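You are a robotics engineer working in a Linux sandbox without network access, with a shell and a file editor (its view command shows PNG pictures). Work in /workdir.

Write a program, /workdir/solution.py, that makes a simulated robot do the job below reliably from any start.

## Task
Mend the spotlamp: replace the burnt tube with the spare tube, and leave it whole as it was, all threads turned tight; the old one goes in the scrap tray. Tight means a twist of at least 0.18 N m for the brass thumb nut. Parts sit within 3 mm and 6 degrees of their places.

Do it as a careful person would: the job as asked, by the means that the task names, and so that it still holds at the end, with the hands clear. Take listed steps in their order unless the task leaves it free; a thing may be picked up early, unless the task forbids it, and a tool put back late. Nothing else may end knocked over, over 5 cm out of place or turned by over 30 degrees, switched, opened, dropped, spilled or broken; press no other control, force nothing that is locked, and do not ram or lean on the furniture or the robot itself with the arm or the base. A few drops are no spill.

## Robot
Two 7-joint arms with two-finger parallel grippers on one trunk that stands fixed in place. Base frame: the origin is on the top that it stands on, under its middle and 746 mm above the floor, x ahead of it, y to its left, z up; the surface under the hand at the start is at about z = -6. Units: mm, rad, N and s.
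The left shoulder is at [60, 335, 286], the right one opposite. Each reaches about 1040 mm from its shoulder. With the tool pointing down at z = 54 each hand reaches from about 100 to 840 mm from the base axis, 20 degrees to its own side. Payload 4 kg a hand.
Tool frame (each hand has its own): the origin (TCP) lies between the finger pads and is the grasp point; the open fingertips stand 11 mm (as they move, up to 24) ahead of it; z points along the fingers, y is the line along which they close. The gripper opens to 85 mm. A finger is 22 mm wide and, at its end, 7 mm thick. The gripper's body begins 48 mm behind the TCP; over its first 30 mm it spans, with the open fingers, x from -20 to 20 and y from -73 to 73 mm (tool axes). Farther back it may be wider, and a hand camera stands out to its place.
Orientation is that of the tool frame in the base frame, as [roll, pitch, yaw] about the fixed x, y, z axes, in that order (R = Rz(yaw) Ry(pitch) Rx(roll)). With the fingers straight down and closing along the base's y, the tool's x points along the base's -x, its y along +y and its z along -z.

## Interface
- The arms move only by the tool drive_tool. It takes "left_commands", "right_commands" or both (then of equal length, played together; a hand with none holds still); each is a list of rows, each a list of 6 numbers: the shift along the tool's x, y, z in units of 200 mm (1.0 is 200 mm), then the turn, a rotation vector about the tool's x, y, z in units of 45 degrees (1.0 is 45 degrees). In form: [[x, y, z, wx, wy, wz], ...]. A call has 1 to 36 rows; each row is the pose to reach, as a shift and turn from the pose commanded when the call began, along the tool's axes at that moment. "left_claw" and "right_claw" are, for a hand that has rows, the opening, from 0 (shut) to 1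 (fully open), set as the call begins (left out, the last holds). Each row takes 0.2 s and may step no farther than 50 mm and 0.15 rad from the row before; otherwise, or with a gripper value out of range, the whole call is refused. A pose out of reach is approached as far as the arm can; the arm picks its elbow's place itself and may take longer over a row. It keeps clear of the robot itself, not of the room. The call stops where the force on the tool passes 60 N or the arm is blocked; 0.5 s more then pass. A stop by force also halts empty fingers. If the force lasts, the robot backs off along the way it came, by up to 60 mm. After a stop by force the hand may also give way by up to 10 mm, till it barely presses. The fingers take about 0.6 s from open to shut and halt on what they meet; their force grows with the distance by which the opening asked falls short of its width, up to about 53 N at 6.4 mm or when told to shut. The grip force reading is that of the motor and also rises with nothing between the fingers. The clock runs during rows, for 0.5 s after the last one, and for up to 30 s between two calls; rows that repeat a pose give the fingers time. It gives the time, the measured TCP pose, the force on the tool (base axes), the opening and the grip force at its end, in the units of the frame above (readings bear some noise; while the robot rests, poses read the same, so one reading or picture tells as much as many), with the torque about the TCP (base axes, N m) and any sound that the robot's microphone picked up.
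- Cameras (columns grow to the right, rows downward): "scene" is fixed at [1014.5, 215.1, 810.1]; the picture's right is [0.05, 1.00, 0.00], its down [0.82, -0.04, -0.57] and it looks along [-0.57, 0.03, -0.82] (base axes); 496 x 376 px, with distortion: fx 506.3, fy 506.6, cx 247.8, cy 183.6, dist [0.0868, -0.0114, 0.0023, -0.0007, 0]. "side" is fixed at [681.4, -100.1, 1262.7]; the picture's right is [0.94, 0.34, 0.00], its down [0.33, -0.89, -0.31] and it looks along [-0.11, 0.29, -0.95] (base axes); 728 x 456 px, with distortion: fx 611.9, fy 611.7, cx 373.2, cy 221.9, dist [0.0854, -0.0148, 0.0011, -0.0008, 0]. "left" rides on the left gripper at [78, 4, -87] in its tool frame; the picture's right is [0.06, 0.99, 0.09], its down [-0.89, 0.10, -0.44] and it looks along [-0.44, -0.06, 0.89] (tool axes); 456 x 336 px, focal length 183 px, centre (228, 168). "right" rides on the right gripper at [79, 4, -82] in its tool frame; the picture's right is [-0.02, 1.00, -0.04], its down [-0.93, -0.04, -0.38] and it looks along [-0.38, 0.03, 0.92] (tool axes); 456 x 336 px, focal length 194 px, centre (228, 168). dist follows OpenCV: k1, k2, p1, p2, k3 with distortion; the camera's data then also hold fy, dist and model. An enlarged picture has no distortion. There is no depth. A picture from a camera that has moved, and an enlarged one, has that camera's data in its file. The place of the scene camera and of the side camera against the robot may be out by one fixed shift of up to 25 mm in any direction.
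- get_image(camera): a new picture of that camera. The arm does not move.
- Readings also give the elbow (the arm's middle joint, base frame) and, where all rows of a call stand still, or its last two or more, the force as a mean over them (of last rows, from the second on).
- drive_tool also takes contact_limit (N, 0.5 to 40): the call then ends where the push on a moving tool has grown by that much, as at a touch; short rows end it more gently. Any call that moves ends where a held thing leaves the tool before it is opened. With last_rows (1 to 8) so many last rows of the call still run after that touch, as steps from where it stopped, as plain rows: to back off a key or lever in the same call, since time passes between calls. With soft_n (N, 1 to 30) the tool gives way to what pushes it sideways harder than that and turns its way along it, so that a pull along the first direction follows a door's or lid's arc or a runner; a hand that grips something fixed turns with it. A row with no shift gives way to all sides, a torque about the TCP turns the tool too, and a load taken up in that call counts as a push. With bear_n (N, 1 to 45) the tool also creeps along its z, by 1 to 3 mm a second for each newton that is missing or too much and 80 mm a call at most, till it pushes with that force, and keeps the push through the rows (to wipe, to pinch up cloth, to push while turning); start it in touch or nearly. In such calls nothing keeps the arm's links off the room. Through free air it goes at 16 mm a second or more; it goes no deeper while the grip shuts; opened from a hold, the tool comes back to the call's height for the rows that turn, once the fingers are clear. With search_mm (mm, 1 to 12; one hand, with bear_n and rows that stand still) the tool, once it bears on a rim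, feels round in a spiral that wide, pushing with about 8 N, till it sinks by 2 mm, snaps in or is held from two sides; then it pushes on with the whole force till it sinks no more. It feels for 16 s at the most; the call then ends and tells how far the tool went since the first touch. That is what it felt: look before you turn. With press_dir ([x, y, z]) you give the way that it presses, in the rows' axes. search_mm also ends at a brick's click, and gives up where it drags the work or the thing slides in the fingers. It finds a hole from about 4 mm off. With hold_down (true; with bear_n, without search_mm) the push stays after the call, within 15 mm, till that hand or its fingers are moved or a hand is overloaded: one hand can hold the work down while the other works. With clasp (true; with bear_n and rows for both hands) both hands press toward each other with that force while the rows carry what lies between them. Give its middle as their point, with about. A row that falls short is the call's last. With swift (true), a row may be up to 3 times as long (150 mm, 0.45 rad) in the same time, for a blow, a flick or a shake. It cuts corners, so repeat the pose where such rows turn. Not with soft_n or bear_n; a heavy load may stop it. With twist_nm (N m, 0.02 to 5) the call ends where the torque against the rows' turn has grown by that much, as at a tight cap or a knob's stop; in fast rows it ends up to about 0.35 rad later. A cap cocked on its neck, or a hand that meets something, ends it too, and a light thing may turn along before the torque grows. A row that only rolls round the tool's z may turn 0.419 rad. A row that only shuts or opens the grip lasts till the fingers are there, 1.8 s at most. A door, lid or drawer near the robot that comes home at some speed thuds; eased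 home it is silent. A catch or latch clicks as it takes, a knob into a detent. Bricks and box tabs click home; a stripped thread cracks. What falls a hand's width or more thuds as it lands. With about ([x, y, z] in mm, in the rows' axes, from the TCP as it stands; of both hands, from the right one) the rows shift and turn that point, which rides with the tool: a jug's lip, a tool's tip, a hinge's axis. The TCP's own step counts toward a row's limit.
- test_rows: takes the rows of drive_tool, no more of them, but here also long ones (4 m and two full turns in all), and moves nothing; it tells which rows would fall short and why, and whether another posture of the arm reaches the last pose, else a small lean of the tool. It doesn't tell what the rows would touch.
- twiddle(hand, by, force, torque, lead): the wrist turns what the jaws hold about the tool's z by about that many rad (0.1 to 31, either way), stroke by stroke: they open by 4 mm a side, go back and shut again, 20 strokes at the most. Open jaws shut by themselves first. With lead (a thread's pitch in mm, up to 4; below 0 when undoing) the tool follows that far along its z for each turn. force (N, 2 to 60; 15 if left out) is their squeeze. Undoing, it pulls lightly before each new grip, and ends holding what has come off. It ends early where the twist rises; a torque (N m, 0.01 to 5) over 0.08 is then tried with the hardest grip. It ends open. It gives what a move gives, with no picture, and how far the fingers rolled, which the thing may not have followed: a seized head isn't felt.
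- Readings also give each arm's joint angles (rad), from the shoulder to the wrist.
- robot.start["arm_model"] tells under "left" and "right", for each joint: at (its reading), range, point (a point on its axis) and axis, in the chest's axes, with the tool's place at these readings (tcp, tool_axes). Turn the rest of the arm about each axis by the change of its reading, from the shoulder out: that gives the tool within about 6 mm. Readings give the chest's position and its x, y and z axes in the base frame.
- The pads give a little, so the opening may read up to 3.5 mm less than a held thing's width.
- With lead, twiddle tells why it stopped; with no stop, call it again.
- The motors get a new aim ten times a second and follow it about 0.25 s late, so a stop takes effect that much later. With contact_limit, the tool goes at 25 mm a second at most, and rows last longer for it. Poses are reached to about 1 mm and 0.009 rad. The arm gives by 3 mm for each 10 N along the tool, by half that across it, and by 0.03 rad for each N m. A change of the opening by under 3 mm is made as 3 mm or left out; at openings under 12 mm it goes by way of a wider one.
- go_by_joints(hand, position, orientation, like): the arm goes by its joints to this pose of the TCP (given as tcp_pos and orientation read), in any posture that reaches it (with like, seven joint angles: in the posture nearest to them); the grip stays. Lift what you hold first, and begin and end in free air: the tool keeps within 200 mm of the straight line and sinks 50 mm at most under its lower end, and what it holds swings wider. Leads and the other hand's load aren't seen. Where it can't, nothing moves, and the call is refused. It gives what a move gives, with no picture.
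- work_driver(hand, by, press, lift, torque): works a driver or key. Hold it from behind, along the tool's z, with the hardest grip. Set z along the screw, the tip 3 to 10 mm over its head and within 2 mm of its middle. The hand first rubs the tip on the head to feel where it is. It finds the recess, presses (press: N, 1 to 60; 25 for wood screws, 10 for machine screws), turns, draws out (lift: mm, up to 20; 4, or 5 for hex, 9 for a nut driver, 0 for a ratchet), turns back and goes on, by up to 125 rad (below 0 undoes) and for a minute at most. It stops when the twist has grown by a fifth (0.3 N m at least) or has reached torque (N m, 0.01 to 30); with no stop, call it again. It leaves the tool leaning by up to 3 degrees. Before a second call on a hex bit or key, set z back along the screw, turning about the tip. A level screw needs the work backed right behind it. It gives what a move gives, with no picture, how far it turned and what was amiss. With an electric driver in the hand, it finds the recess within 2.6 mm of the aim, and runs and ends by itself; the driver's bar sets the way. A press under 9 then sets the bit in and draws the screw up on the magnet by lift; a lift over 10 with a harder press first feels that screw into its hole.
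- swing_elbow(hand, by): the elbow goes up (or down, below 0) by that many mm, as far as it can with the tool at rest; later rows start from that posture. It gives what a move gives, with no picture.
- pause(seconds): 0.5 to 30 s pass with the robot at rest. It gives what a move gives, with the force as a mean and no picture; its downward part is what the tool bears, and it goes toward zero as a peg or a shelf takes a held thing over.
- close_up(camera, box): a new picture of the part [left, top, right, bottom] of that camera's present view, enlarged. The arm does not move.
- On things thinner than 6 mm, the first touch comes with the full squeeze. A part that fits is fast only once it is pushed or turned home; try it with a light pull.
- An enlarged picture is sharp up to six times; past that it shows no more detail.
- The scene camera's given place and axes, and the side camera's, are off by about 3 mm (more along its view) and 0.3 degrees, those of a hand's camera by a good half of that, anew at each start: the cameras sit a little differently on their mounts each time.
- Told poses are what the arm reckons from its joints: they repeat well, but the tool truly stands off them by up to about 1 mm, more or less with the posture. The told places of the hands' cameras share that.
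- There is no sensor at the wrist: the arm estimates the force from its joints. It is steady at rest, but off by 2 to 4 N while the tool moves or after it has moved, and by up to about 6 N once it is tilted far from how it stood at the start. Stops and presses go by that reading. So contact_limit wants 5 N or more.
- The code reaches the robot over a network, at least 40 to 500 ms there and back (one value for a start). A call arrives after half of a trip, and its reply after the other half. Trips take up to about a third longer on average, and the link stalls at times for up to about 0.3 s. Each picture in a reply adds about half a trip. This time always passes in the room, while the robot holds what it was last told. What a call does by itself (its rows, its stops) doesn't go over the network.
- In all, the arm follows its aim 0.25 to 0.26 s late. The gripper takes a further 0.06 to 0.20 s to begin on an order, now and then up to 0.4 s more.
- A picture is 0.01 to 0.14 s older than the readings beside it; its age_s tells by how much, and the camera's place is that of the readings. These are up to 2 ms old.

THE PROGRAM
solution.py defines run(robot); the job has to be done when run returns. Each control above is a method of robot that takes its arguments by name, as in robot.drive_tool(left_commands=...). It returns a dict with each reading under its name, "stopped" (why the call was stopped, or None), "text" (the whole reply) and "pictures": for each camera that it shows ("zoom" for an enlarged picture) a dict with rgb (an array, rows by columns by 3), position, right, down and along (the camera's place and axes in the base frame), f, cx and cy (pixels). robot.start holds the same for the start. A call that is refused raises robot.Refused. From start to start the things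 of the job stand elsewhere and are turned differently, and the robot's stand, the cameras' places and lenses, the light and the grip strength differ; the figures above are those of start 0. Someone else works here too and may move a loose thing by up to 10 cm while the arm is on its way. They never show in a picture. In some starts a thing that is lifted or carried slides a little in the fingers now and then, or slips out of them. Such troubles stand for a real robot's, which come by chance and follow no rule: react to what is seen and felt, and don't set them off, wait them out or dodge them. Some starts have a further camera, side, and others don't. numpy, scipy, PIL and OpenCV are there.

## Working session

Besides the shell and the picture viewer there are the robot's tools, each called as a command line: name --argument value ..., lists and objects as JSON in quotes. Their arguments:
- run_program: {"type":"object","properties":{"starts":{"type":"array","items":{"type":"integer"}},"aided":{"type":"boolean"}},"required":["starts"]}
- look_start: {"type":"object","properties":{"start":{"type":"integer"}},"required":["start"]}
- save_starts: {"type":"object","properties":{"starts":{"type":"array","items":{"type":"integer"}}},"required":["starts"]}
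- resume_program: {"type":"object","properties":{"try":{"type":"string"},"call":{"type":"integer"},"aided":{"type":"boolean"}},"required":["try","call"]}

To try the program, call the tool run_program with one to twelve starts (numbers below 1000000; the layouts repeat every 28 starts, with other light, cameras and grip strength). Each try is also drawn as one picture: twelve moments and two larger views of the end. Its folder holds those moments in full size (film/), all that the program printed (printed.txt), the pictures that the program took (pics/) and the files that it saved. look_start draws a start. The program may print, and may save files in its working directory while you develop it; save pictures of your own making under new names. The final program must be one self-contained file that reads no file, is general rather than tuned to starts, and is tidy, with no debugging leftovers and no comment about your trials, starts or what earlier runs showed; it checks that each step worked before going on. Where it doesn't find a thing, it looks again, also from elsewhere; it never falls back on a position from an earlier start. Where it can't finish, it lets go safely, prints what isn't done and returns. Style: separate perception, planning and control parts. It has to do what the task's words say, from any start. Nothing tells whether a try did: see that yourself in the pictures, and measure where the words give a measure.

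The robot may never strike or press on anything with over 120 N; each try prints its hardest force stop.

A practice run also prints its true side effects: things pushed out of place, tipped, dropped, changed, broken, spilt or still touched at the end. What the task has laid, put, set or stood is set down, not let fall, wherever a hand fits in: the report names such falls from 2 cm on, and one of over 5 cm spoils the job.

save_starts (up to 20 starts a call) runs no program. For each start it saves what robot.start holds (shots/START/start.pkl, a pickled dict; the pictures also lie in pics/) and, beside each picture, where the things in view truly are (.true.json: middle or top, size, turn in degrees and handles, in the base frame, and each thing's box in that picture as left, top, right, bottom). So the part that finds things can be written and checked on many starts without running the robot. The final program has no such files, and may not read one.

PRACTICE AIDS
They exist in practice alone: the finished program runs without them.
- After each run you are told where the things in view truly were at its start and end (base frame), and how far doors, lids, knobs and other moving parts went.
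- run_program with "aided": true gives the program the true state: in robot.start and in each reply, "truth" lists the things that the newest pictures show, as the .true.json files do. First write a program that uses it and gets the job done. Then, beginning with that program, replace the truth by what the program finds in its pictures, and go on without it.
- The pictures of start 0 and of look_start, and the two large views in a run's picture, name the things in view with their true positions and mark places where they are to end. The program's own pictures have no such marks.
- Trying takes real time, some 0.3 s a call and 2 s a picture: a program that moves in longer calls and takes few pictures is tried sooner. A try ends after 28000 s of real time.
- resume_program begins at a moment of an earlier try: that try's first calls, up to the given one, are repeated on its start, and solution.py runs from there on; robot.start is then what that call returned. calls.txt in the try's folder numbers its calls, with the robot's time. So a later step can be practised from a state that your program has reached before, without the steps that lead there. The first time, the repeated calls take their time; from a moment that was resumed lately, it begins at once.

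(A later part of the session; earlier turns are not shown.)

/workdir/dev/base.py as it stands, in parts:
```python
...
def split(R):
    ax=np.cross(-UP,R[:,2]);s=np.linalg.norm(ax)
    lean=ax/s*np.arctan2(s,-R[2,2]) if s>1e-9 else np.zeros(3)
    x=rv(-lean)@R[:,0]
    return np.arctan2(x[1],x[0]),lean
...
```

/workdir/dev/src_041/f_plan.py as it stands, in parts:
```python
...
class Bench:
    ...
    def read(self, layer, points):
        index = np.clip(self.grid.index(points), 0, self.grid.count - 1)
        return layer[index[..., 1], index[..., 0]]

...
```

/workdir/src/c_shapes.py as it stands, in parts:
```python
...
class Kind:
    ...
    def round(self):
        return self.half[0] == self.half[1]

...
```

run_program --starts '[104,116,118,119,121,123,124,125]' --aided true

```text
start 104: the program ran to its end; ended at 1383 s after 625 calls; force stops 0; side effects: none; picture: runs/045_start104/film.png
truly, at the start (base frame, mm): lamp housing middle [515.0, -217.0, 33.0], turned -16.0 degrees; tube middle [506.0, -249.0, 32.0], turned -16.0 degrees; spare tube middle [744.0, -395.0, 3.0], turned -156.0 degrees; tube middle [524.0, -185.0, 32.0], turned -16.0 degrees; tube retainer middle [515.0, -217.0, 47.0], turned -16.0 degrees; filter screen middle [515.0, -217.0, 65.0], turned -16.0 degrees; safety grille middle [515.0, -217.0, 74.0], turned -16.0 degrees; brass thumb nut middle [428.0, -192.0, 72.0], turned -16.0 degrees; brass thumb nut middle [603.0, -242.0, 72.0], turned -16.0 degrees; burnt tube middle [515.0, -217.0, 32.0], turned -16.0 degrees; scrap top [770.0, -218.0, -5.0], turned 124.0 degrees; spotlamp leaflet middle [530.0, 0.0, 132.0], turned 3.0 degrees; ointment mill leaflet middle [481.0, 272.0, 132.0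], turned -175.0 degrees
truly, at the end (base frame, mm): lamp housing middle [515.0, -217.0, 33.0], turned -16.0 degrees; tube middle [506.0, -249.0, 32.0], turned -16.0 degrees; spare tube middle [516.0, -217.0, 32.0], turned 164.0 degrees; tube middle [524.0, -185.0, 32.0], turned -16.0 degrees; tube retainer middle [345.0, -366.0, 1.0], turned 0.0 degrees; filter screen middle [256.0, -222.0, 2.0], turned -1.0 degrees; safety grille middle [344.0, -367.0, 5.0], turned -1.0 degrees; brass thumb nut middle [562.0, -382.0, -1.0], turned 35.0 degrees; brass thumb nut middle [497.0, -366.0, -1.0], turned -121.0 degrees; burnt tube middle [770.0, -218.0, 2.0], turned 33.0 degrees; scrap top [770.0, -218.0, -5.0], turned 124.0 degrees; gear guard middle [213.0, 467.0, 50.0], turned -175.0 degrees; gear guard middle [154.0, 435.0, 50.0], turned 18.0 degrees; outlet chute middle [293.0, 639.0, 26.0], turned -85.0 degrees; hopper middle [177.0, 631.0, 11.0], turned -175.0 degrees; mill frame middle [472.0, 572.0, 56.0], turned -179.0 degrees
Setback: the tube retainer does not go onto the studs.
Setback: the tube retainer does not go onto the studs.
Setback: the tube retainer does not go onto the studs.
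Setback: the tube retainer does not go onto the studs.
Setback: the tube retainer does not go onto the studs.
Not done: put back the tube retainer; put back the filter screen; put back the safety grille; screw the far thumb nut tight; screw the near thumb nut tight; leave the lamp where it stood.

start 116: the program ran to its end; ended at 1487 s after 486 calls; force stops 0; side effects: none; picture: runs/045_start116/film.png
truly, at the start (base frame, mm): lamp housing middle [594.0, 207.0, 36.0], turned 20.0 degrees; tube middle [605.0, 177.0, 35.0], turned 20.0 degrees; spare tube middle [548.0, 390.0, 3.0], turned 28.0 degrees; tube middle [583.0, 237.0, 35.0], turned 20.0 degrees; tube retainer middle [594.0, 207.0, 49.0], turned 20.0 degrees; filter screen middle [594.0, 207.0, 66.0], turned 20.0 degrees; safety grille middle [594.0, 207.0, 74.0], turned 20.0 degrees; brass thumb nut middle [513.0, 177.0, 72.0], turned 20.0 degrees; brass thumb nut middle [675.0, 236.0, 72.0], turned 20.0 degrees; burnt tube middle [594.0, 207.0, 35.0], turned 20.0 degrees; scrap top [715.0, 446.0, -1.0], turned 48.0 degrees; spotlamp leaflet middle [390.0, 488.0, 119.0], turned 37.0 degrees; scrap tray middle [715.0, 446.0, 9.0], turned 48.0 degrees; ointment mill leaflet middle [165.0, 613.0, 119.0], turned -137.0 degrees
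truly, at the end (base frame, mm): lamp housing middle [591.0, 211.0, 36.0], turned 19.0 degrees; tube middle [602.0, 181.0, 35.0], turned 19.0 degrees; spare tube middle [591.0, 211.0, 35.0], turned 19.0 degrees; tube middle [581.0, 240.0, 35.0], turned 19.0 degrees; tube retainer middle [592.0, 211.0, 49.0], turned 19.0 degrees; filter screen middle [591.0, 211.0, 66.0], turned 19.0 degrees; safety grille middle [590.0, 211.0, 74.0], turned 19.0 degrees; brass thumb nut middle [510.0, 182.0, 72.0], turned -179.0 degrees; brass thumb nut middle [673.0, 239.0, 72.0], turned -173.0 degrees; burnt tube middle [715.0, 447.0, 6.0], turned -42.0 degrees; scrap top [715.0, 446.0, -1.0], turned 48.0 degrees; spotlamp leaflet middle [390.0, 488.0, 119.0], turned 37.0 degrees
The spotlamp is mended.

start 118: the program ran to its end; ended at 734 s after 183 calls; force stops 0; side effects: none; picture: runs/045_start118/film.png
truly, at the start (base frame, mm): lamp housing middle [608.0, -8.0, 38.0], turned 50.0 degrees; tube middle [632.0, -29.0, 37.0], turned 50.0 degrees; spare tube middle [709.0, 248.0, 4.0], turned 49.0 degrees; tube middle [583.0, 13.0, 37.0], turned 50.0 degrees; tube retainer middle [608.0, -8.0, 52.0], turned 50.0 degrees; filter screen middle [608.0, -8.0, 69.0], turned 50.0 degrees; safety grille middle [608.0, -8.0, 77.0], turned 50.0 degrees; brass thumb nut middle [551.0, -75.0, 75.0], turned 50.0 degrees; brass thumb nut middle [665.0, 59.0, 77.0], turned 38.0 degrees; burnt tube middle [608.0, -8.0, 37.0], turned 50.0 degrees; scrap top [878.0, 231.0, 0.0], turned 36.0 degrees; spotlamp leaflet middle [551.0, 323.0, 124.0], turned 33.0 degrees; ointment mill leaflet middle [385.0, 502.0, 124.0], turned -149.0 degrees
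truly, at the end (base frame, mm): lamp housing middle [607.0, -8.0, 38.0], turned 50.0 degrees; tube middle [632.0, -29.0, 37.0], turned 50.0 degrees; spare tube middle [709.0, 248.0, 4.0], turned 49.0 degrees; tube middle [583.0, 13.0, 37.0], turned 50.0 degrees; tube retainer middle [607.0, -8.0, 52.0], turned 50.0 degrees; filter screen middle [607.0, -8.0, 69.0], turned 50.0 degrees; safety grille middle [382.0, -11.0, 11.0], turned 50.0 degrees; brass thumb nut middle [716.0, 148.0, 4.0], turned -8.0 degrees; brass thumb nut middle [468.0, -142.0, 4.0], turned 52.0 degrees; burnt tube middle [608.0, -8.0, 37.0], turned 50.0 degrees; scrap top [878.0, 231.0, 0.0], turned 36.0 degrees; spotlamp leaflet middle [551.0, 323.0, 124.0], turned 33.0 degrees
Setback: the filter screen is no longer where it was.
Setback: the filter screen is no longer where it was.
Setback: the filter screen is no longer where it was.
Setback: the filter screen is no longer where it was.
Setback: the filter screen is no longer where it was.
Not done: take off the filter screen; take off the tube retainer; put the burnt tube in the scrap tray; fit the spare tube; put back the tube retainer; put back the filter screen; put back the safety grille; screw the far thumb nut tight; screw the near thumb nut tight; leave the lamp where it stood.

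start 119: the program ran to its end; ended at 1292 s after 574 calls; force stops 0; side effects: none; picture: runs/045_start119/film.png
truly, at the start (base frame, mm): 
truly, at the end (base frame, mm): lamp housing middle [529.0, 46.0, 35.0], turned 54.0 degrees; tube middle [557.0, 26.0, 34.0], turned 54.0 degrees; spare tube middle [530.0, 46.0, 34.0], turned -126.0 degrees; tube middle [502.0, 65.0, 34.0], turned 54.0 degrees; tube retainer middle [529.0, 45.0, 50.0], turned 54.0 degrees; filter screen middle [251.0, -143.0, 4.0], turned -36.0 degrees; safety grille middle [320.0, 48.0, 7.0], turned 55.0 degrees; brass thumb nut middle [437.0, -126.0, 1.0], turned -16.0 degrees; brass thumb nut middle [380.0, -88.0, 1.0], turned -28.0 degrees; burnt tube middle [655.0, 280.0, 5.0], turned 36.0 degrees; scrap top [651.0, 276.0, -3.0], turned -54.0 degrees; scrap tray middle [651.0, 276.0, 7.0], turned -54.0 degrees; spotlamp leaflet middle [503.0, 404.0, 132.0], turned 34.0 degrees
Setback: the tube retainer lies 5 mm off its seat.
Setback: the tube retainer lies 5 mm off its seat.
Setback: the tube retainer lies 4 mm off its seat.
Setback: the tube retainer lies 4 mm off its seat.
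Setback: the tube retainer lies 5 mm off its seat.
Not done: put back the tube retainer; put back the filter screen; put back the safety grille; screw the far thumb nut tight; screw the near thumb nut tight; leave the lamp where it stood.

start 121: the program ran to its end; ended at 1064 s after 341 calls; force stops 0; side effects: none; picture: runs/045_start121/film.png
truly, at the start (base frame, mm): lamp housing middle [447.0, -182.0, 35.0], turned -38.0 degrees; tube middle [427.0, -208.0, 34.0], turned -38.0 degrees; spare tube middle [677.0, -263.0, 2.0], turned 53.0 degrees; tube middle [466.0, -157.0, 34.0], turned -38.0 degrees; tube retainer middle [447.0, -182.0, 49.0], turned -38.0 degrees; filter screen middle [447.0, -182.0, 66.0], turned -38.0 degrees; safety grille middle [447.0, -182.0, 74.0], turned -38.0 degrees; brass thumb nut middle [378.0, -129.0, 72.0], turned -38.0 degrees; brass thumb nut middle [516.0, -236.0, 72.0], turned -38.0 degrees; burnt tube middle [447.0, -182.0, 34.0], turned -38.0 degrees; scrap top [770.0, -123.0, -2.0], turned -100.0 degrees; spotlamp leaflet middle [628.0, 134.0, 138.0], turned 5.0 degrees; ointment mill leaflet middle [484.0, 351.0, 138.0], turned -173.0 degrees
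truly, at the end (base frame, mm): lamp housing middle [447.0, -182.0, 35.0], turned -38.0 degrees; tube middle [427.0, -208.0, 34.0], turned -38.0 degrees; spare tube middle [448.0, -182.0, 34.0], turned -38.0 degrees; tube middle [467.0, -157.0, 34.0], turned -38.0 degrees; tube retainer middle [226.0, -48.0, 5.0], turned -39.0 degrees; filter screen middle [250.0, -245.0, 6.0], turned -38.0 degrees; safety grille middle [227.0, -43.0, 8.0], turned -38.0 degrees; brass thumb nut middle [596.0, -115.0, 2.0], turned -110.0 degrees; brass thumb nut middle [380.0, -315.0, 2.0], turned -106.0 degrees; burnt tube middle [770.0, -121.0, 5.0], turned -10.0 degrees; scrap top [770.0, -123.0, -2.0], turned -100.0 degrees; gear guard middle [189.0, 517.0, 51.0], turned -175.0 degrees; gear guard middle [137.0, 487.0, 51.0], turned 10.0 degrees; ointment mill leaflet middle [484.0, 351.0, 138.0], turned -173.0 degrees; clamp bar middle [266.0, 545.0, 4.0], turned -173.0 degrees; outlet chute middle [285.0, 712.0, 29.0], turned -83.0 degrees
Setback: the tube retainer is no longer where it was.
Setback: the tube retainer is no longer where it was.
Setback: the tube retainer is no longer where it was.
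Setback: the tube retainer is no longer where it was.
Setback: the tube retainer is no longer where it was.
Not done: put back the tube retainer; put back the filter screen; put back the safety grille; screw the far thumb nut tight; screw the near thumb nut tight; leave the lamp where it stood.

start 123: the program ran to its end; ended at 1434 s after 592 calls; force stops 0; side effects: none; picture: runs/045_start123/film.png
truly, at the start (base frame, mm): lamp housing middle [532.0, 179.0, 40.0], turned 91.0 degrees; tube middle [565.0, 180.0, 39.0], turned 91.0 degrees; spare tube middle [801.0, 283.0, 19.0], turned -155.0 degrees; tube middle [498.0, 178.0, 39.0], turned 91.0 degrees; tube retainer middle [532.0, 179.0, 55.0], turned 91.0 degrees; filter screen middle [532.0, 179.0, 72.0], turned 91.0 degrees; safety grille middle [532.0, 179.0, 81.0], turned 91.0 degrees; brass thumb nut middle [534.0, 86.0, 79.0], turned 91.0 degrees; brass thumb nut middle [529.0, 271.0, 79.0], turned 91.0 degrees; burnt tube middle [532.0, 179.0, 39.0], turned 91.0 degrees; scrap top [707.0, 387.0, 1.0], turned 95.0 degrees; spotlamp leaflet middle [458.0, 519.0, 125.0], turned 37.0 degrees; ointment mill leaflet middle [207.0, 599.0, 125.0], turned -138.0 degrees; scrap tray middle [707.0, 387.0, 12.0], turned 95.0 degrees
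truly, at the end (base frame, mm): lamp housing middle [532.0, 179.0, 40.0], turned 91.0 degrees; tube middle [566.0, 179.0, 39.0], turned 91.0 degrees; spare tube middle [532.0, 177.0, 39.0], turned 91.0 degrees; tube middle [498.0, 178.0, 39.0], turned 91.0 degrees; tube retainer middle [533.0, 178.0, 55.0], turned 92.0 degrees; filter screen middle [200.0, 121.0, 9.0], turned 91.0 degrees; safety grille middle [360.0, 176.0, 12.0], turned 92.0 degrees; brass thumb nut middle [680.0, 182.0, 5.0], turned -52.0 degrees; brass thumb nut middle [390.0, 23.0, 5.0], turned -30.0 degrees; burnt tube middle [716.0, 387.0, 9.0], turned -174.0 degrees; scrap top [707.0, 387.0, 1.0], turned 95.0 degrees; spotlamp leaflet middle [458.0, 519.0, 125.0], turned 37.0 degrees; scrap tray middle [707.0, 387.0, 12.0], turned 95.0 degrees
Setback: the tube retainer lies 3 mm off its seat.
Setback: the tube retainer lies 3 mm off its seat.
Setback: the tube retainer lies 3 mm off its seat.
Setback: the tube retainer lies 3 mm off its seat.
Setback: the tube retainer lies 3 mm off its seat.
Not done: put back the tube retainer; put back the filter screen; put back the safety grille; screw the far thumb nut tight; screw the near thumb nut tight; leave the lamp where it stood.

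start 124: the program ran to its end; ended at 1444 s after 692 calls; force stops 0; side effects: none; picture: runs/045_start124/film.png
truly, at the start (base frame, mm): lamp housing middle [604.0, -208.0, 40.0], turned 4.0 degrees; tube middle [606.0, -242.0, 39.0], turned 4.0 degrees; spare tube middle [761.0, -359.0, 5.0], turned 4.0 degrees; tube middle [602.0, -174.0, 39.0], turned 4.0 degrees; tube retainer middle [604.0, -208.0, 54.0], turned 4.0 degrees; filter screen middle [604.0, -208.0, 72.0], turned 4.0 degrees; safety grille middle [604.0, -208.0, 81.0], turned 4.0 degrees; brass thumb nut middle [512.0, -214.0, 80.0], turned -21.0 degrees; brass thumb nut middle [697.0, -202.0, 81.0], turned 170.0 degrees; burnt tube middle [604.0, -208.0, 39.0], turned 4.0 degrees; scrap top [801.0, -142.0, 1.0], turned 31.0 degrees; spotlamp leaflet middle [563.0, 46.0, 132.0], turned 14.0 degrees; ointment mill leaflet middle [479.0, 288.0, 132.0], turned -170.0 degrees
truly, at the end (base frame, mm): lamp housing middle [605.0, -207.0, 40.0], turned 3.0 degrees; tube middle [607.0, -241.0, 39.0], turned 3.0 degrees; spare tube middle [606.0, -206.0, 39.0], turned 3.0 degrees; tube middle [603.0, -173.0, 39.0], turned 3.0 degrees; tube retainer middle [392.0, -287.0, 8.0], turned 94.0 degrees; filter screen middle [256.0, -310.0, 9.0], turned 94.0 degrees; safety grille middle [394.0, -290.0, 12.0], turned 94.0 degrees; brass thumb nut middle [512.0, -364.0, 5.0], turned 46.0 degrees; brass thumb nut middle [584.0, -355.0, 5.0], turned 57.0 degrees; burnt tube middle [802.0, -141.0, 9.0], turned -59.0 degrees; scrap top [801.0, -142.0, 1.0], turned 31.0 degrees; gear guard middle [180.0, 447.0, 57.0], turned -161.0 degrees; gear guard middle [138.0, 450.0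, 57.0], turned 10.0 degrees; outlet chute middle [260.0, 638.0, 33.0], turned -80.0 degrees; clamp bar middle [300.0, 478.0, 7.0], turned -170.0 degrees; clamp bar middle [251.0, 470.0, 7.0], turned -170.0 degrees
Setback: the far thumb nut is no longer where it was.
Setback: the far thumb nut is no longer where it was.
Setback: the far thumb nut is no longer where it was.
Setback: the tube retainer does not go onto the studs.
Setback: the tube retainer does not go onto the studs.
Setback: the tube retainer does not go onto the studs.
Setback: the tube retainer does not go onto the studs.
Setback: the tube retainer does not go onto the studs.
Not done: put back the tube retainer; put back the filter screen; put back the safety grille; screw the far thumb nut tight; screw the near thumb nut tight; leave the lamp where it stood.

start 125: the program ran to its end; ended at 1125 s after 550 calls; force stops 0; side effects: none; picture: runs/045_start125/film.png
truly, at the start (base frame, mm): lamp housing middle [550.0, 413.0, 41.0], turned 49.0 degrees; tube middle [575.0, 391.0, 39.0], turned 49.0 degrees; spare tube middle [788.0, 355.0, 5.0], turned -140.0 degrees; tube middle [523.0, 435.0, 39.0], turned 49.0 degrees; tube retainer middle [550.0, 413.0, 55.0], turned 49.0 degrees; filter screen middle [550.0, 413.0, 73.0], turned 49.0 degrees; safety grille middle [550.0, 413.0, 82.0], turned 49.0 degrees; brass thumb nut middle [489.0, 342.0, 82.0], turned 22.0 degrees; brass thumb nut middle [610.0, 483.0, 82.0], turned -33.0 degrees; burnt tube middle [549.0, 413.0, 39.0], turned 49.0 degrees; scrap top [672.0, 555.0, 1.0], turned 45.0 degrees; spotlamp leaflet middle [363.0, 546.0, 141.0], turned 46.0 degrees; ointment mill leaflet middle [145.0, 658.0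, 141.0], turned -132.0 degrees
truly, at the end (base frame, mm): lamp housing middle [549.0, 413.0, 41.0], turned 49.0 degrees; tube middle [575.0, 391.0, 39.0], turned 49.0 degrees; spare tube middle [550.0, 413.0, 40.0], turned -131.0 degrees; tube middle [523.0, 435.0, 39.0], turned 49.0 degrees; tube retainer middle [550.0, 413.0, 55.0], turned 49.0 degrees; filter screen middle [354.0, 63.0, 9.0], turned -11.0 degrees; safety grille middle [439.0, 189.0, 12.0], turned -11.0 degrees; brass thumb nut middle [603.0, 216.0, 5.0], turned -157.0 degrees; brass thumb nut middle [635.0, 280.0, 5.0], turned -99.0 degrees; burnt tube middle [674.0, 553.0, 9.0], turned -44.0 degrees; scrap top [673.0, 555.0, 1.0], turned 45.0 degrees; spotlamp leaflet middle [363.0, 546.0, 141.0], turned 46.0 degrees; scrap tray middle [673.0, 555.0, 12.0], turned 45.0 degrees; tube rest middle [773.0, 429.0, 8.0], turned 34.0 degrees
Setback: the far thumb nut is no longer where it was.
Setback: the tube retainer lies 3 mm off its seat.
Setback: the tube retainer lies 3 mm off its seat.
Setback: the tube retainer lies 3 mm off its seat.
Setback: the tube retainer lies 3 mm off its seat.
Setback: the tube retainer lies 3 mm off its seat.
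Not done: put back the tube retainer; put back the filter screen; put back the safety grille; screw the far thumb nut tight; screw the near thumb nut tight; leave the lamp where it stood.
```

```bash
cd /workdir; cat > dev/marg.py <<'E'
"""margins: pre-grip disagreement, off-seat, number of lowerings"""
import re,sys,glob,numpy as np
for run in sys.argv[1:]:
  for f in sorted(glob.glob(f'/workdir/runs/{run}/log.txt')):
    L=open(f).read().split('\n');pre=[];sh=[];low=[]
    for i,l in enumerate(L[:-3]):
        m=re.search(r'recognise (\w+) .* d \[(.*?)\] sup (\S+)',l)
        if m and re.search(r"drive . \d+ \{'contac': 6.5",L[i+1]):
            pre.append((round(float(np.hypot(*np.array(m[2].split(),float)[:2])),1),m[1][:3]))
            k=next((re.search(r'\* short (\S+)',x) for x in L[i:i+7] if '* short' in x),None)
            if k: sh.append((round(float(k[1]),1),m[1][:3]))
    off=[float(l.split()[-1]) for l in L if '* off' in l]
    lost=[int(l.split()[-3]) for l in L if 'LOST' in l]
    print(f.split('/')[-2],'pre',*sorted(pre)[-2:],'short',max(sh,default=0),'off',*np.round(off,1),'lost',*lost,'gap',[l.split()[-1] for l in L if 'GAP' in l][:4],'set',sum('SETBACK' in l for l in L))
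E
python3 dev/marg.py '045*'
```

```text
045_start104 pre (1.9, 'NUT') (2.0, 'NUT') short (0.3, 'SCR') off 1.3 lost 11 9 11 11 gap [] set 5
045_start116 pre (0.5, 'RET') (0.6, 'BUR') short (0.7, 'SPA') off 1.5 1.4 1.6 1.9 lost 11 9 11 11 11 9 9 gap [] set 0
045_start118 pre (0.3, 'NUT') (1.6, 'NUT') short (-0.2, 'NUT') off lost gap [] set 5
045_start119 pre (1.6, 'BUR') (2.6, 'NUT') short (0.4, 'SCR') off 0.6 4.6 4.6 4.5 4.5 4.8 lost 11 9 11 11 gap [] set 5
045_start121 pre (0.5, 'SCR') (0.6, 'NUT') short (0.1, 'RET') off 0.8 lost 11 9 11 11 gap [] set 5
045_start123 pre (1.9, 'NUT') (2.5, 'BUR') short (0.2, 'RET') off 1.6 3.4 3.5 3.2 3.2 3.1 lost 11 9 11 11 gap [] set 5
045_start124 pre (2.8, 'NUT') (2.9, 'NUT') short (0.5, 'SPA') off 1.5 lost 11 9 11 11 gap [] set 8
045_start125 pre (2.9, 'NUT') (3.0, 'NUT') short (0.6, 'SPA') off 1.4 3.1 2.9 3.2 2.9 3.1 lost 11 9 11 11 gap [] set 6
```

```bash
cd /workdir && diff -r dev/src_041 src; ls runs | tail -30
```

```text
diff -r dev/src_041/a_geometry.py src/a_geometry.py
13a14
> from scipy.optimize import least_squares
diff -r dev/src_041/b_vision.py src/b_vision.py
221c221
< def fit_shape(shape, pose, scale, views, play=LYING, reach=4., pivot=(0, 0, 0), stretch=1e-6, mount_play=None):
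---
> def fit_shape(shape, pose, scale, views, play=LYING, reach=4., pivot=(0, 0, 0), stretch=1e-6):
224,225c224
<     `play` is how far it may be off along and about its own axes (through `pivot`), `stretch` how
<     far its scale may. With `mount_play` the views' common camera error is solved for as well.
---
>     `play` is how far it may be off along and about its own axes (through `pivot`), `stretch` how far its scale may.
227,230c226
<     spread = np.r_[play, stretch, np.full(6, 1e-7) if mount_play is None else mount_play]
<     gone = np.zeros(13)
<     if mount_play is not None:
<         gone[7:] = views[0].mount
---
>     spread, gone = np.r_[play, stretch], np.zeros(7)
241,243c237,238
<                 rows.append(np.column_stack([
<                     slope @ pose.R, np.cross(points - hinge, slope) @ pose.R, (slope @ pose.R * f.local).sum(1),
<                     -slope @ f.view.axes, -np.cross(points - f.view.eye, slope) @ f.view.axes]))
---
>                 rows.append(np.column_stack([slope @ pose.R, np.cross(points - hinge, slope) @ pose.R,
>                                              (slope @ pose.R * f.local).sum(1)]))
247c242
<             step = -spread * np.linalg.solve(rows.T @ (rows * weights[:, None]) + np.eye(13),
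---
>             step = -spread * np.linalg.solve(rows.T @ (rows * weights[:, None]) + np.eye(7),
252,254d246
<             if mount_play is not None:
<                 for view in views:
<                     view.remount(gone[7:].copy())
diff -r dev/src_041/c_shapes.py src/c_shapes.py
6c6
< PLATE_X, BASE_X, BASE_Y, BLOCK_TOP = 96.3, 98., 56., 48.5
---
> PLATE_X, BASE_X, BASE_Y, BLOCK_TOP, HANDLE_TOP = 96.3, 98., 56., 48.5, 27.6
35,36c35,36
<     shape.walls((-26, -3.4, foot + 20.7), (26, 3.4, foot + 27.6))
<     shape.solid((-26, -3.4, foot + 20.7), (26, 3.4, foot + 27.6))
---
>     shape.walls((-26, -3.4, foot + 20.7), (26, 3.4, foot + HANDLE_TOP))
>     shape.solid((-26, -3.4, foot + 20.7), (26, 3.4, foot + HANDLE_TOP))
89,92c89,92
<     """Which of these pixels of a view have each of the colours that matter here."""
<     hsv = cv2.cvtColor(np.asarray(rgb, np.float32).reshape(-1, 1, 3), cv2.COLOR_RGB2HSV)
<     hue, saturation, value = np.moveaxis(hsv.reshape(np.shape(rgb)), -1, 0)
<     red, green, blue = np.moveaxis(rgb / view.white, -1, 0)   # thin bands look faint, so the cast is taken out
---
>     """Which of these pixels of a view have each of the colours that matter here, once its cast is taken out."""
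>     rgb = np.asarray(rgb / view.white, np.float32)
>     hsv = cv2.cvtColor(rgb.reshape(-1, 1, 3), cv2.COLOR_RGB2HSV).reshape(rgb.shape) * (1, 1, view.white.max())
>     (red, green, blue), (hue, saturation, value) = np.moveaxis(rgb, -1, 0), np.moveaxis(hsv, -1, 0)
94c94
<     return {"gold": (hue > 35) & (hue < 66) & (saturation > 0.45) & (value > 45),
---
>     return {"gold": (hue > 32) & (hue < 66) & (saturation > 0.24) & (red > 0.25),
diff -r dev/src_041/d_find.py src/d_find.py
4a5,7
> MOUNT_PLAY = (2, 2, 3, 0.003, 0.003, 0.003)   # how far a hand's camera may sit off its told place
> 
> 
153a157,176
> 
> 
> def reconcile(sightings, scale, felt):
>     """The lamp's pose and size and the camera's error, from sightings of the grille and the felt top of its handle.
> 
>     A sighting is a view with the pose found in it. Each bears the small error of the arm's posture at the time.
>     """
>     def misfit(x):
>         mount, size = Pose(x[:3], turn(x[3:6])), x[10]
>         grille = level(x[6:9] + GRILLE.seat * size * UP, x[9])
>         errors = [x[:6] / MOUNT_PLAY, [(grille.p[2] + HANDLE_TOP * size - felt) / 0.4]]
>         for view, pose in sightings:
>             seen = Pose(view.eye, view.axes).inverse() * pose
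>             off = grille.inverse() * Pose(view.told_eye, view.told_axes) * mount * Pose(seen.p * size / scale, seen.R)
>             errors.append(np.r_[off.p / 0.4, turn_of(off.R) / 0.003] * 180 / norm(seen.p))
>         return np.concatenate(errors)
> 
>     last = sightings[-1][1]
>     x = least_squares(misfit, np.r_[np.zeros(6), last.p - GRILLE.seat * scale * UP, last.yaw, scale], x_scale="jac").x
>     return level(x[6:9], x[9]), x[10], x[:6]
diff -r dev/src_041/h_job.py src/h_job.py
6d5
< MOUNT_PLAY = (2, 2, 6, 0.004, 0.004, 0.004)
52c51
<         hand.travel(hand.viewpoint(top, 360, azimuth(hand.side, top) + np.copysign(2.2, hand.wrist)))
---
>         hand.travel(hand.viewpoint(top, 360, azimuth(hand.side, top) + np.copysign(2.2, hand.wrist)), WIDE_OPEN)
70,71c69,83
< def calibrate(hand, bench, fit, views):
<     """Look at the lamp from four sides; from that, its pose and size and the error of the hand's camera."""
---
> def feel_height(hand, point):
>     """The height at which the shut fingers touch a top that is expected at this point."""
>     tips = tip_ahead(0) * UP
>     hand.travel(Pose(point + tips + 15 * UP, tool_axes(hand.heading)), 0, stride=12)
>     height = hand.pose(tips)[2]
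>     while hand.slide(-UP, [(height - point[2] + 12, 2)]):
>         before, height = height, hand.pose(tips)[2]
>         if before - height < 0.6:
>             hand.travel(hand.pose.shifted(30 * UP))
>             return height
>     raise Trouble("the fingers do not feel the lamp where the pictures show it")
> 
> 
> def calibrate(hand, bench, fit, view):
>     """Look at the lamp from four sides and touch it; returns its pose and size and the error of the hand's camera."""
74c86
<     views = views + [hand.look(top, 120)]
---
>     sides = [[view], [hand.look(top, 120)]]
80,81c92,93
<         views += [hand.look(fit.pose((GRILLE.corners(*span) + GRILLE.seat * UP) * fit.scale), 8)
<                   for span in ((-1, -0.3), (0.3, 1))]
---
>         sides.append([hand.look(fit.pose((GRILLE.corners(*span) + GRILLE.seat * UP) * fit.scale), 8)
>                       for span in ((-1, -0.3), (0.3, 1))])
83,86c95,100
<         fit = fit_shape(SHUT_LAMP, fit.pose, fit.scale, views, (15, 15, 15, FIXED, FIXED, 0.2), reach,
<                         stretch=0.05, mount_play=MOUNT_PLAY)
<     trace("lamp", SHUT_LAMP, fit.pose, fit, 1, views); trace(fit.scale, views[0].mount)  # DEV
<     if fit.support < 0.72:
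---
>         fit = fit_shape(SHUT_LAMP, fit.pose, fit.scale, sum(sides, []), (15, 15, 15, FIXED, FIXED, 0.2), reach,
>                         stretch=0.05)
>     grille = fit.pose.shifted(GRILLE.seat * fit.scale * UP)
>     poses = [recognise(GRILLE, grille, fit.scale, views, (5, 5, 5, 0.02, 0.02, 0.02)) for views in sides]
>     sightings = [(views[0], pose) for views, pose in zip(sides, poses) if pose is not None]
>     if len(sightings) < 4:
88,89c102,104
<     hand.mount = views[0].mount
<     return fit
---
>     felt = feel_height(hand, grille((0, 0, HANDLE_TOP * fit.scale)))
>     _l, _s, _m = reconcile(sightings, fit.scale, felt); [v.remount(_m) for v in sum(sides, [])]; trace("lamp", SHUT_LAMP, fit.pose, Fit(_l, _s, fit.support), 1, sum(sides, [])); trace(_s, _m * (1, 1, 1, 1e3, 1e3, 1e3), "felt", felt, "seen", grille.p[2] + HANDLE_TOP * fit.scale, len(sightings))  # DEV
>     return reconcile(sightings, fit.scale, felt)
484c499
<         fit = calibrate(hand, Bench(hand.side, pairs, fit.pose, fit.scale), fit, [view])
---
>         lamp, scale, hand.mount = calibrate(hand, Bench(hand.side, pairs, fit.pose, fit.scale), fit, view)
487,488c502,503
<         lamp = self.home = self.place = level(fit.pose.p, fit.pose.yaw).facing(fit.pose.p - SHOULDERS[hand.side])
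<         bench = Bench(hand.side, pairs, lamp, fit.scale)
---
>         lamp = self.home = self.place = lamp.facing(lamp.p - SHOULDERS[hand.side])
>         bench = Bench(hand.side, pairs, lamp, scale)
040_start105
041_start112
041_start113
041_start114
041_start115
041_start116
041_start117
041_start118
041_start119
041_start120
041_start121
041_start122
041_start123
042_start119
044_start104
044_start116
044_start118
044_start119
044_start121
044_start123
044_start124
044_start125
045_start104
045_start116
045_start118
045_start119
045_start121
045_start123
045_start124
045_start125
```

```bash
cd /workdir && cat src/b_vision.py
```

```text
# ======================================================================================
# Perception: cameras and the fitting of edge models
# ======================================================================================

def blocked(points, eye, boxes):
    """Which points an axis-aligned box hides from the eye."""
    hidden = np.zeros(len(points), bool)
    way = eye - points
    way = np.where(np.abs(way) < 1e-6, 1e-6, way)
    for low, high in boxes:
        a, b = (low - points) / way, (high - points) / way
        enter, leave = np.minimum(a, b).max(1), np.maximum(a, b).min(1)
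        hidden |= (enter < leave) & (leave > 0) & (enter < 1)
    return hidden


def hand_boxes(opening):
    """Fingers, links and body of the gripper in the tool frame, a little oversize outward."""
    half, tip = opening / 2, tip_ahead(opening)
    boxes = [(vec(-40, -45, -150), vec(24, 45, -47))]
    for inner, outer, width, front, back in ((half - 0.4, half + 10, 13, tip + 2, -30),
                                             (half, half + 19, 11, tip - 3, -30),
                                             (half, half + 30, 19, tip - 28, -40),
                                             (min(half, 8), half + 48, 22, tip - 42, -90)):
        boxes.append((vec(-width, inner, back), vec(width, outer, front)))
        boxes.append((vec(-width, -outer, back), vec(width, -inner, front)))
    return boxes


class View:
    """A picture with its camera. `mount` is the camera's error: a shift and a turn in its axes."""

    def __init__(self, picture, mount=None, tool=None, opening=85., light=None):
        self.rgb = np.asarray(picture["rgb"])
        self.size = vec(*self.rgb.shape[1::-1])
        self.told_eye = np.array(picture["position"], float)
        axes = np.column_stack([picture["right"], picture["down"], picture["along"]])
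        self.told_axes = Rotation.from_matrix(axes).as_matrix()
        self.focal = vec(picture["f"], picture.get("fy", picture["f"]))
        self.centre = vec(picture["cx"], picture["cy"]) - 0.5
        dist = picture.get("dist")
        self.radial = (0., 0.) if dist is None else tuple(dist[:2])
        self.tool, self.opening = tool, opening  # DEV
        self.covers = [] if tool is None else [(tool, hand_boxes(opening))]   # what is in the way: (frame, boxes)
        self.smooth = cv2.GaussianBlur(self.rgb.astype(np.float32), (0, 0), 0.7)
        self.light = light or np.percentile(self.smooth.max(2), 70)
        pixels = self.smooth[::3, ::3].reshape(-1, 3)
        self.white = 1 + np.median(pixels[pixels.min(1) >= np.percentile(pixels.min(1), 70)], 0)
        self.remount(np.zeros(6) if mount is None else mount)

    def remount(self, mount):
        self.mount = mount
        self.eye = self.told_eye + self.told_axes @ mount[:3]
        self.axes = self.told_axes @ turn(mount[3:])

    def _bulge(self, xy):
        r2 = np.minimum((xy ** 2).sum(-1, keepdims=True), 2.)
        return 1 + self.radial[0] * r2 + self.radial[1] * r2 ** 2

    def project(self, points):
        local = (np.asarray(points, float) - self.eye) @ self.axes
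        xy = local[..., :2] / np.maximum(local[..., 2:], 1e-3)
        return xy * self._bulge(xy) * self.focal + self.centre

    def ray(self, pixel):
        xy = seen = (np.asarray(pixel, float) - self.centre) / self.focal
        for _ in range(4):
            xy = seen / self._bulge(xy)
        return unit(np.concatenate([xy, np.ones_like(xy[..., :1])], -1) @ self.axes.T)

    def on_plane(self, pixel, z):
        ray = self.ray(pixel)
        return self.eye + ray * (z - self.eye[2]) / np.minimum(ray[..., 2:], -1e-3)

    def pixels_per_mm(self, points):
        return self.focal[0] / np.maximum((points - self.eye) @ self.axes[:, 2], 1.)

    def shows(self, points, border=3):
        pixels = self.project(points)
        shown = ((pixels > border) & (pixels < self.size - 1 - border)).all(-1)
        for frame, boxes in self.covers:
            local = frame.inverse()
            shown[shown] = ~blocked(local(points[shown]), local(self.eye), boxes)
        return shown

    def box_round(self, points, margin):
        """The part of the picture, of its own proportions, that holds the points and a margin in mm."""
        points = np.atleast_2d(points)
        pixels = np.clip(self.project(points), 0, self.size)
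        extent = np.ptp(pixels, axis=0) + 2 * margin * self.pixels_per_mm(points).max()
        half = self.size / 2 * np.clip((extent / self.size).max(), 1 / 6, 0.95)
        middle = np.clip((pixels.min(0) + pixels.max(0)) / 2, half, self.size - half)
        return [int(round(x)) for x in (*(middle - half), *(middle + half))]

    def colours(self, pixels):
        flat = np.clip(pixels.reshape(-1, 2), -1e4, 1e4).astype(np.float32)
        grid = np.resize(flat, (len(flat) // 512 + 1, 512, 2))
        values = cv2.remap(self.smooth, grid, None, cv2.INTER_LINEAR, borderMode=cv2.BORDER_REPLICATE)
        return values.reshape(-1, 3)[:len(flat)].reshape(pixels.shape[:-1] + (3,))


class Shape:
    """The edges of a part in its own frame, at nominal size."""

    def __init__(self):
        self.edges, self.rods, self.solids = [], [], []

    def _add(self, points, tangents, face, other_face, crease):
        rows = np.broadcast_arrays(points, tangents, face, other_face, float(crease))
        self.edges.append(np.stack(rows, 1))

    def line(self, a, b, face=UP, other_face=UP, crease=True):
        """An edge between two faces; unless a crease, it counts only where it is the outline."""
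        a, b = vec(*a), vec(*b)
        count = max(2, int(norm(b - a) / 2.5))
        shares = (np.arange(count)[:, None] + 1) / (count + 1)
        self._add(a + shares * (b - a), unit(b - a), face, other_face, crease)

    def walls(self, low, high, inward=False, foot=True, crease=False):
        """The edges of an upright box or, inward, of a window."""
        corners = [(low[0], low[1]), (high[0], low[1]), (high[0], high[1]), (low[0], high[1])]
        for a, b, out in zip(corners, corners[1:] + corners[:1], (-EY, EX, EY, -EX)):
            out = -out if inward else out
            self.line((*a, high[2]), (*b, high[2]), UP, out, crease)
            if foot:
                self.line((*a, low[2]), (*b, low[2]), -UP, out, False)

    def ring(self, centre, radius, axis=UP, count=24, face=None, other_face=None, crease=True):
        """A round edge; a face given as +1 or -1 is the wall that looks outward or inward."""
        angles = np.arange(count)[:, None] * 2 * np.pi / count
        out = np.cos(angles) * EY + np.sin(angles) * np.cross(axis, EY)
        faces = [axis if f is None else out * f if np.isscalar(f) else f for f in (face, other_face)]
        self._add(vec(*centre) + radius * out, np.cross(axis, out), *faces, crease)

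    def rod(self, a, b, radius, count):
        self.rods.append((np.linspace(a, b, count), unit(vec(*b) - vec(*a)), radius))

    def solid(self, a, b):
        self.solids.append((np.minimum(a, b) + 0.2, np.maximum(a, b) - 0.2))

    @property
    def radius(self):
        return norm(np.concatenate(self.edges)[:, 0, :2], axis=1).max()

    def outline(self, eye):
        """Points on the edges that show from the eye, and their tangents."""
        points, tangents, face, other, crease = np.concatenate(self.edges).transpose(1, 0, 2)
        sight = unit(eye - points)
        one, two = (sight * face).sum(1), (sight * other).sum(1)
        shown = np.where(crease[:, 0] > 0, np.maximum(one, two) > 0.3, one * two < 0)
        found = [(points[shown], tangents[shown])]
        for core, along, radius in self.rods:
            aside = radius * unit(np.cross(along, eye - core))
            found += [(edge, np.broadcast_to(along, core.shape)) for edge in (core + aside, core - aside)]
        points, tangents = (np.concatenate(column) for column in zip(*found))
        free = ~blocked(points, eye, self.solids)
        return points[free], tangents[free]


@dataclass
class Matches:
    """Model points of one view and the picture's edges that were found for them."""
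    view: View
    local: np.ndarray
    normals: np.ndarray
    targets: np.ndarray
    weights: np.ndarray


def match_edges(shape, pose, scale, view, reach):
    """Seek the picture's edge across each model edge, up to `reach` mm to either side."""
    local, tangents = shape.outline(pose.inverse()(view.eye) / scale)
    shown = view.shows(pose(local * scale))
    if shown.sum() < 4:
        return None
    local, tangents = local[shown], tangents[shown]
    points = pose(local * scale)
    pixels = view.project(points)
    along = unit(view.project(points + 0.1 * tangents @ pose.R.T) - pixels)
    normals = along[:, ::-1] * (1, -1)
    span = np.clip(reach * view.pixels_per_mm(points), 1.5, 40)[:, None]
    steps = np.arange(-np.ceil(span.max()) - 1, np.ceil(span.max()) + 1.1, 0.5)
    lines = pixels[:, None] + steps[:, None] * normals[:, None]
    profile = np.mean([view.colours(lines + k * along[:, None]) for k in (-1.5, 0, 1.5)], 0)
    change = profile[:, 2:] - profile[:, :-2]
    grey = change.mean(2, keepdims=True)
    strength = np.hypot(grey[..., 0], 1.2 * norm(change - grey, axis=2))
    strength *= np.sqrt(150 / (profile[:, 1:-1].mean(2) + 30))
    before, here, after, steps = strength[:, :-2], strength[:, 1:-1], strength[:, 2:], steps[2:-2]
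    peaks = (here >= before) & (here > after) & (np.abs(steps) <= span)
    best = (peaks * np.sqrt(here) * np.exp(-0.7 * (steps / span) ** 2)).argmax(1)
    pick = np.arange(len(best)), best
    bend = np.maximum(2 * here[pick] - before[pick] - after[pick], 1e-6)
    offsets = steps[best] + np.clip(0.25 * (after[pick] - before[pick]) / bend, -0.25, 0.25)
    weights = peaks[pick] * np.clip((here[pick] - 2.5) / 6, 0, 1)
    return Matches(view, local, normals, pixels + offsets[:, None] * normals, weights)


def misses(found, pose, scale):
    """The matched points, how far (mm) each lies off its edge, and the way in which that grows."""
    view = found.view
    points = pose(found.local * scale)
    pixels = view.project(points)
    xy = (pixels - view.centre) / view.focal
    slope = np.column_stack([found.normals, -(found.normals * xy).sum(1)]) @ view.axes.T
    return points, ((pixels - found.targets) * found.normals).sum(1) / view.pixels_per_mm(points), slope


@dataclass
class Fit:
    pose: Pose
    scale: float
    support: float = 0.    # the share of the model's visible edges that the pictures bear out
    snugness: float = 0.   # and the share that they bear out very closely


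FIXED = 1e-4
LYING = (15, 15, 0.3, FIXED, FIXED, 0.2)


def fit_shape(shape, pose, scale, views, play=LYING, reach=4., pivot=(0, 0, 0), stretch=1e-6):
    """Move a shape until its edges lie on those of the pictures.

    `play` is how far it may be off along and about its own axes (through `pivot`), `stretch` how far its scale may.
    """
    spread, gone = np.r_[play, stretch], np.zeros(7)
    for width in np.r_[np.geomspace(reach, 0.8, 5), 0.8]:
        found = [match_edges(shape, pose, scale, view, width) for view in views]
        found = [f for f in found if f is not None]
        if not found:
            return Fit(pose, scale)
        for softness in (0.6 * width, 0.35 * width, 0.25 * width):
            hinge, rows, errors = pose(pivot), [], []
            for f in found:
                points, error, slope = misses(f, pose, scale)
                errors.append(error)
                rows.append(np.column_stack([slope @ pose.R, np.cross(points - hinge, slope) @ pose.R,
                                             (slope @ pose.R * f.local).sum(1)]))
            rows, errors = np.concatenate(rows) * spread, np.concatenate(errors)
            sure = np.concatenate([f.weights for f in found])
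            weights = sure / (1 + (errors / softness) ** 2) / max(0.5, softness) ** 2
            step = -spread * np.linalg.solve(rows.T @ (rows * weights[:, None]) + np.eye(7),
                                             rows.T @ (weights * errors) + gone / spread)
            gone += step
            pose = pose.turned(pose.R @ step[3:6], hinge).shifted(pose.R @ step[:3])
            scale += step[6]
    return Fit(pose, scale, np.mean((sure > 0.15) & (np.abs(errors) < 0.6)),
               np.mean(sure * np.exp(-(errors / 0.25) ** 2)))
```

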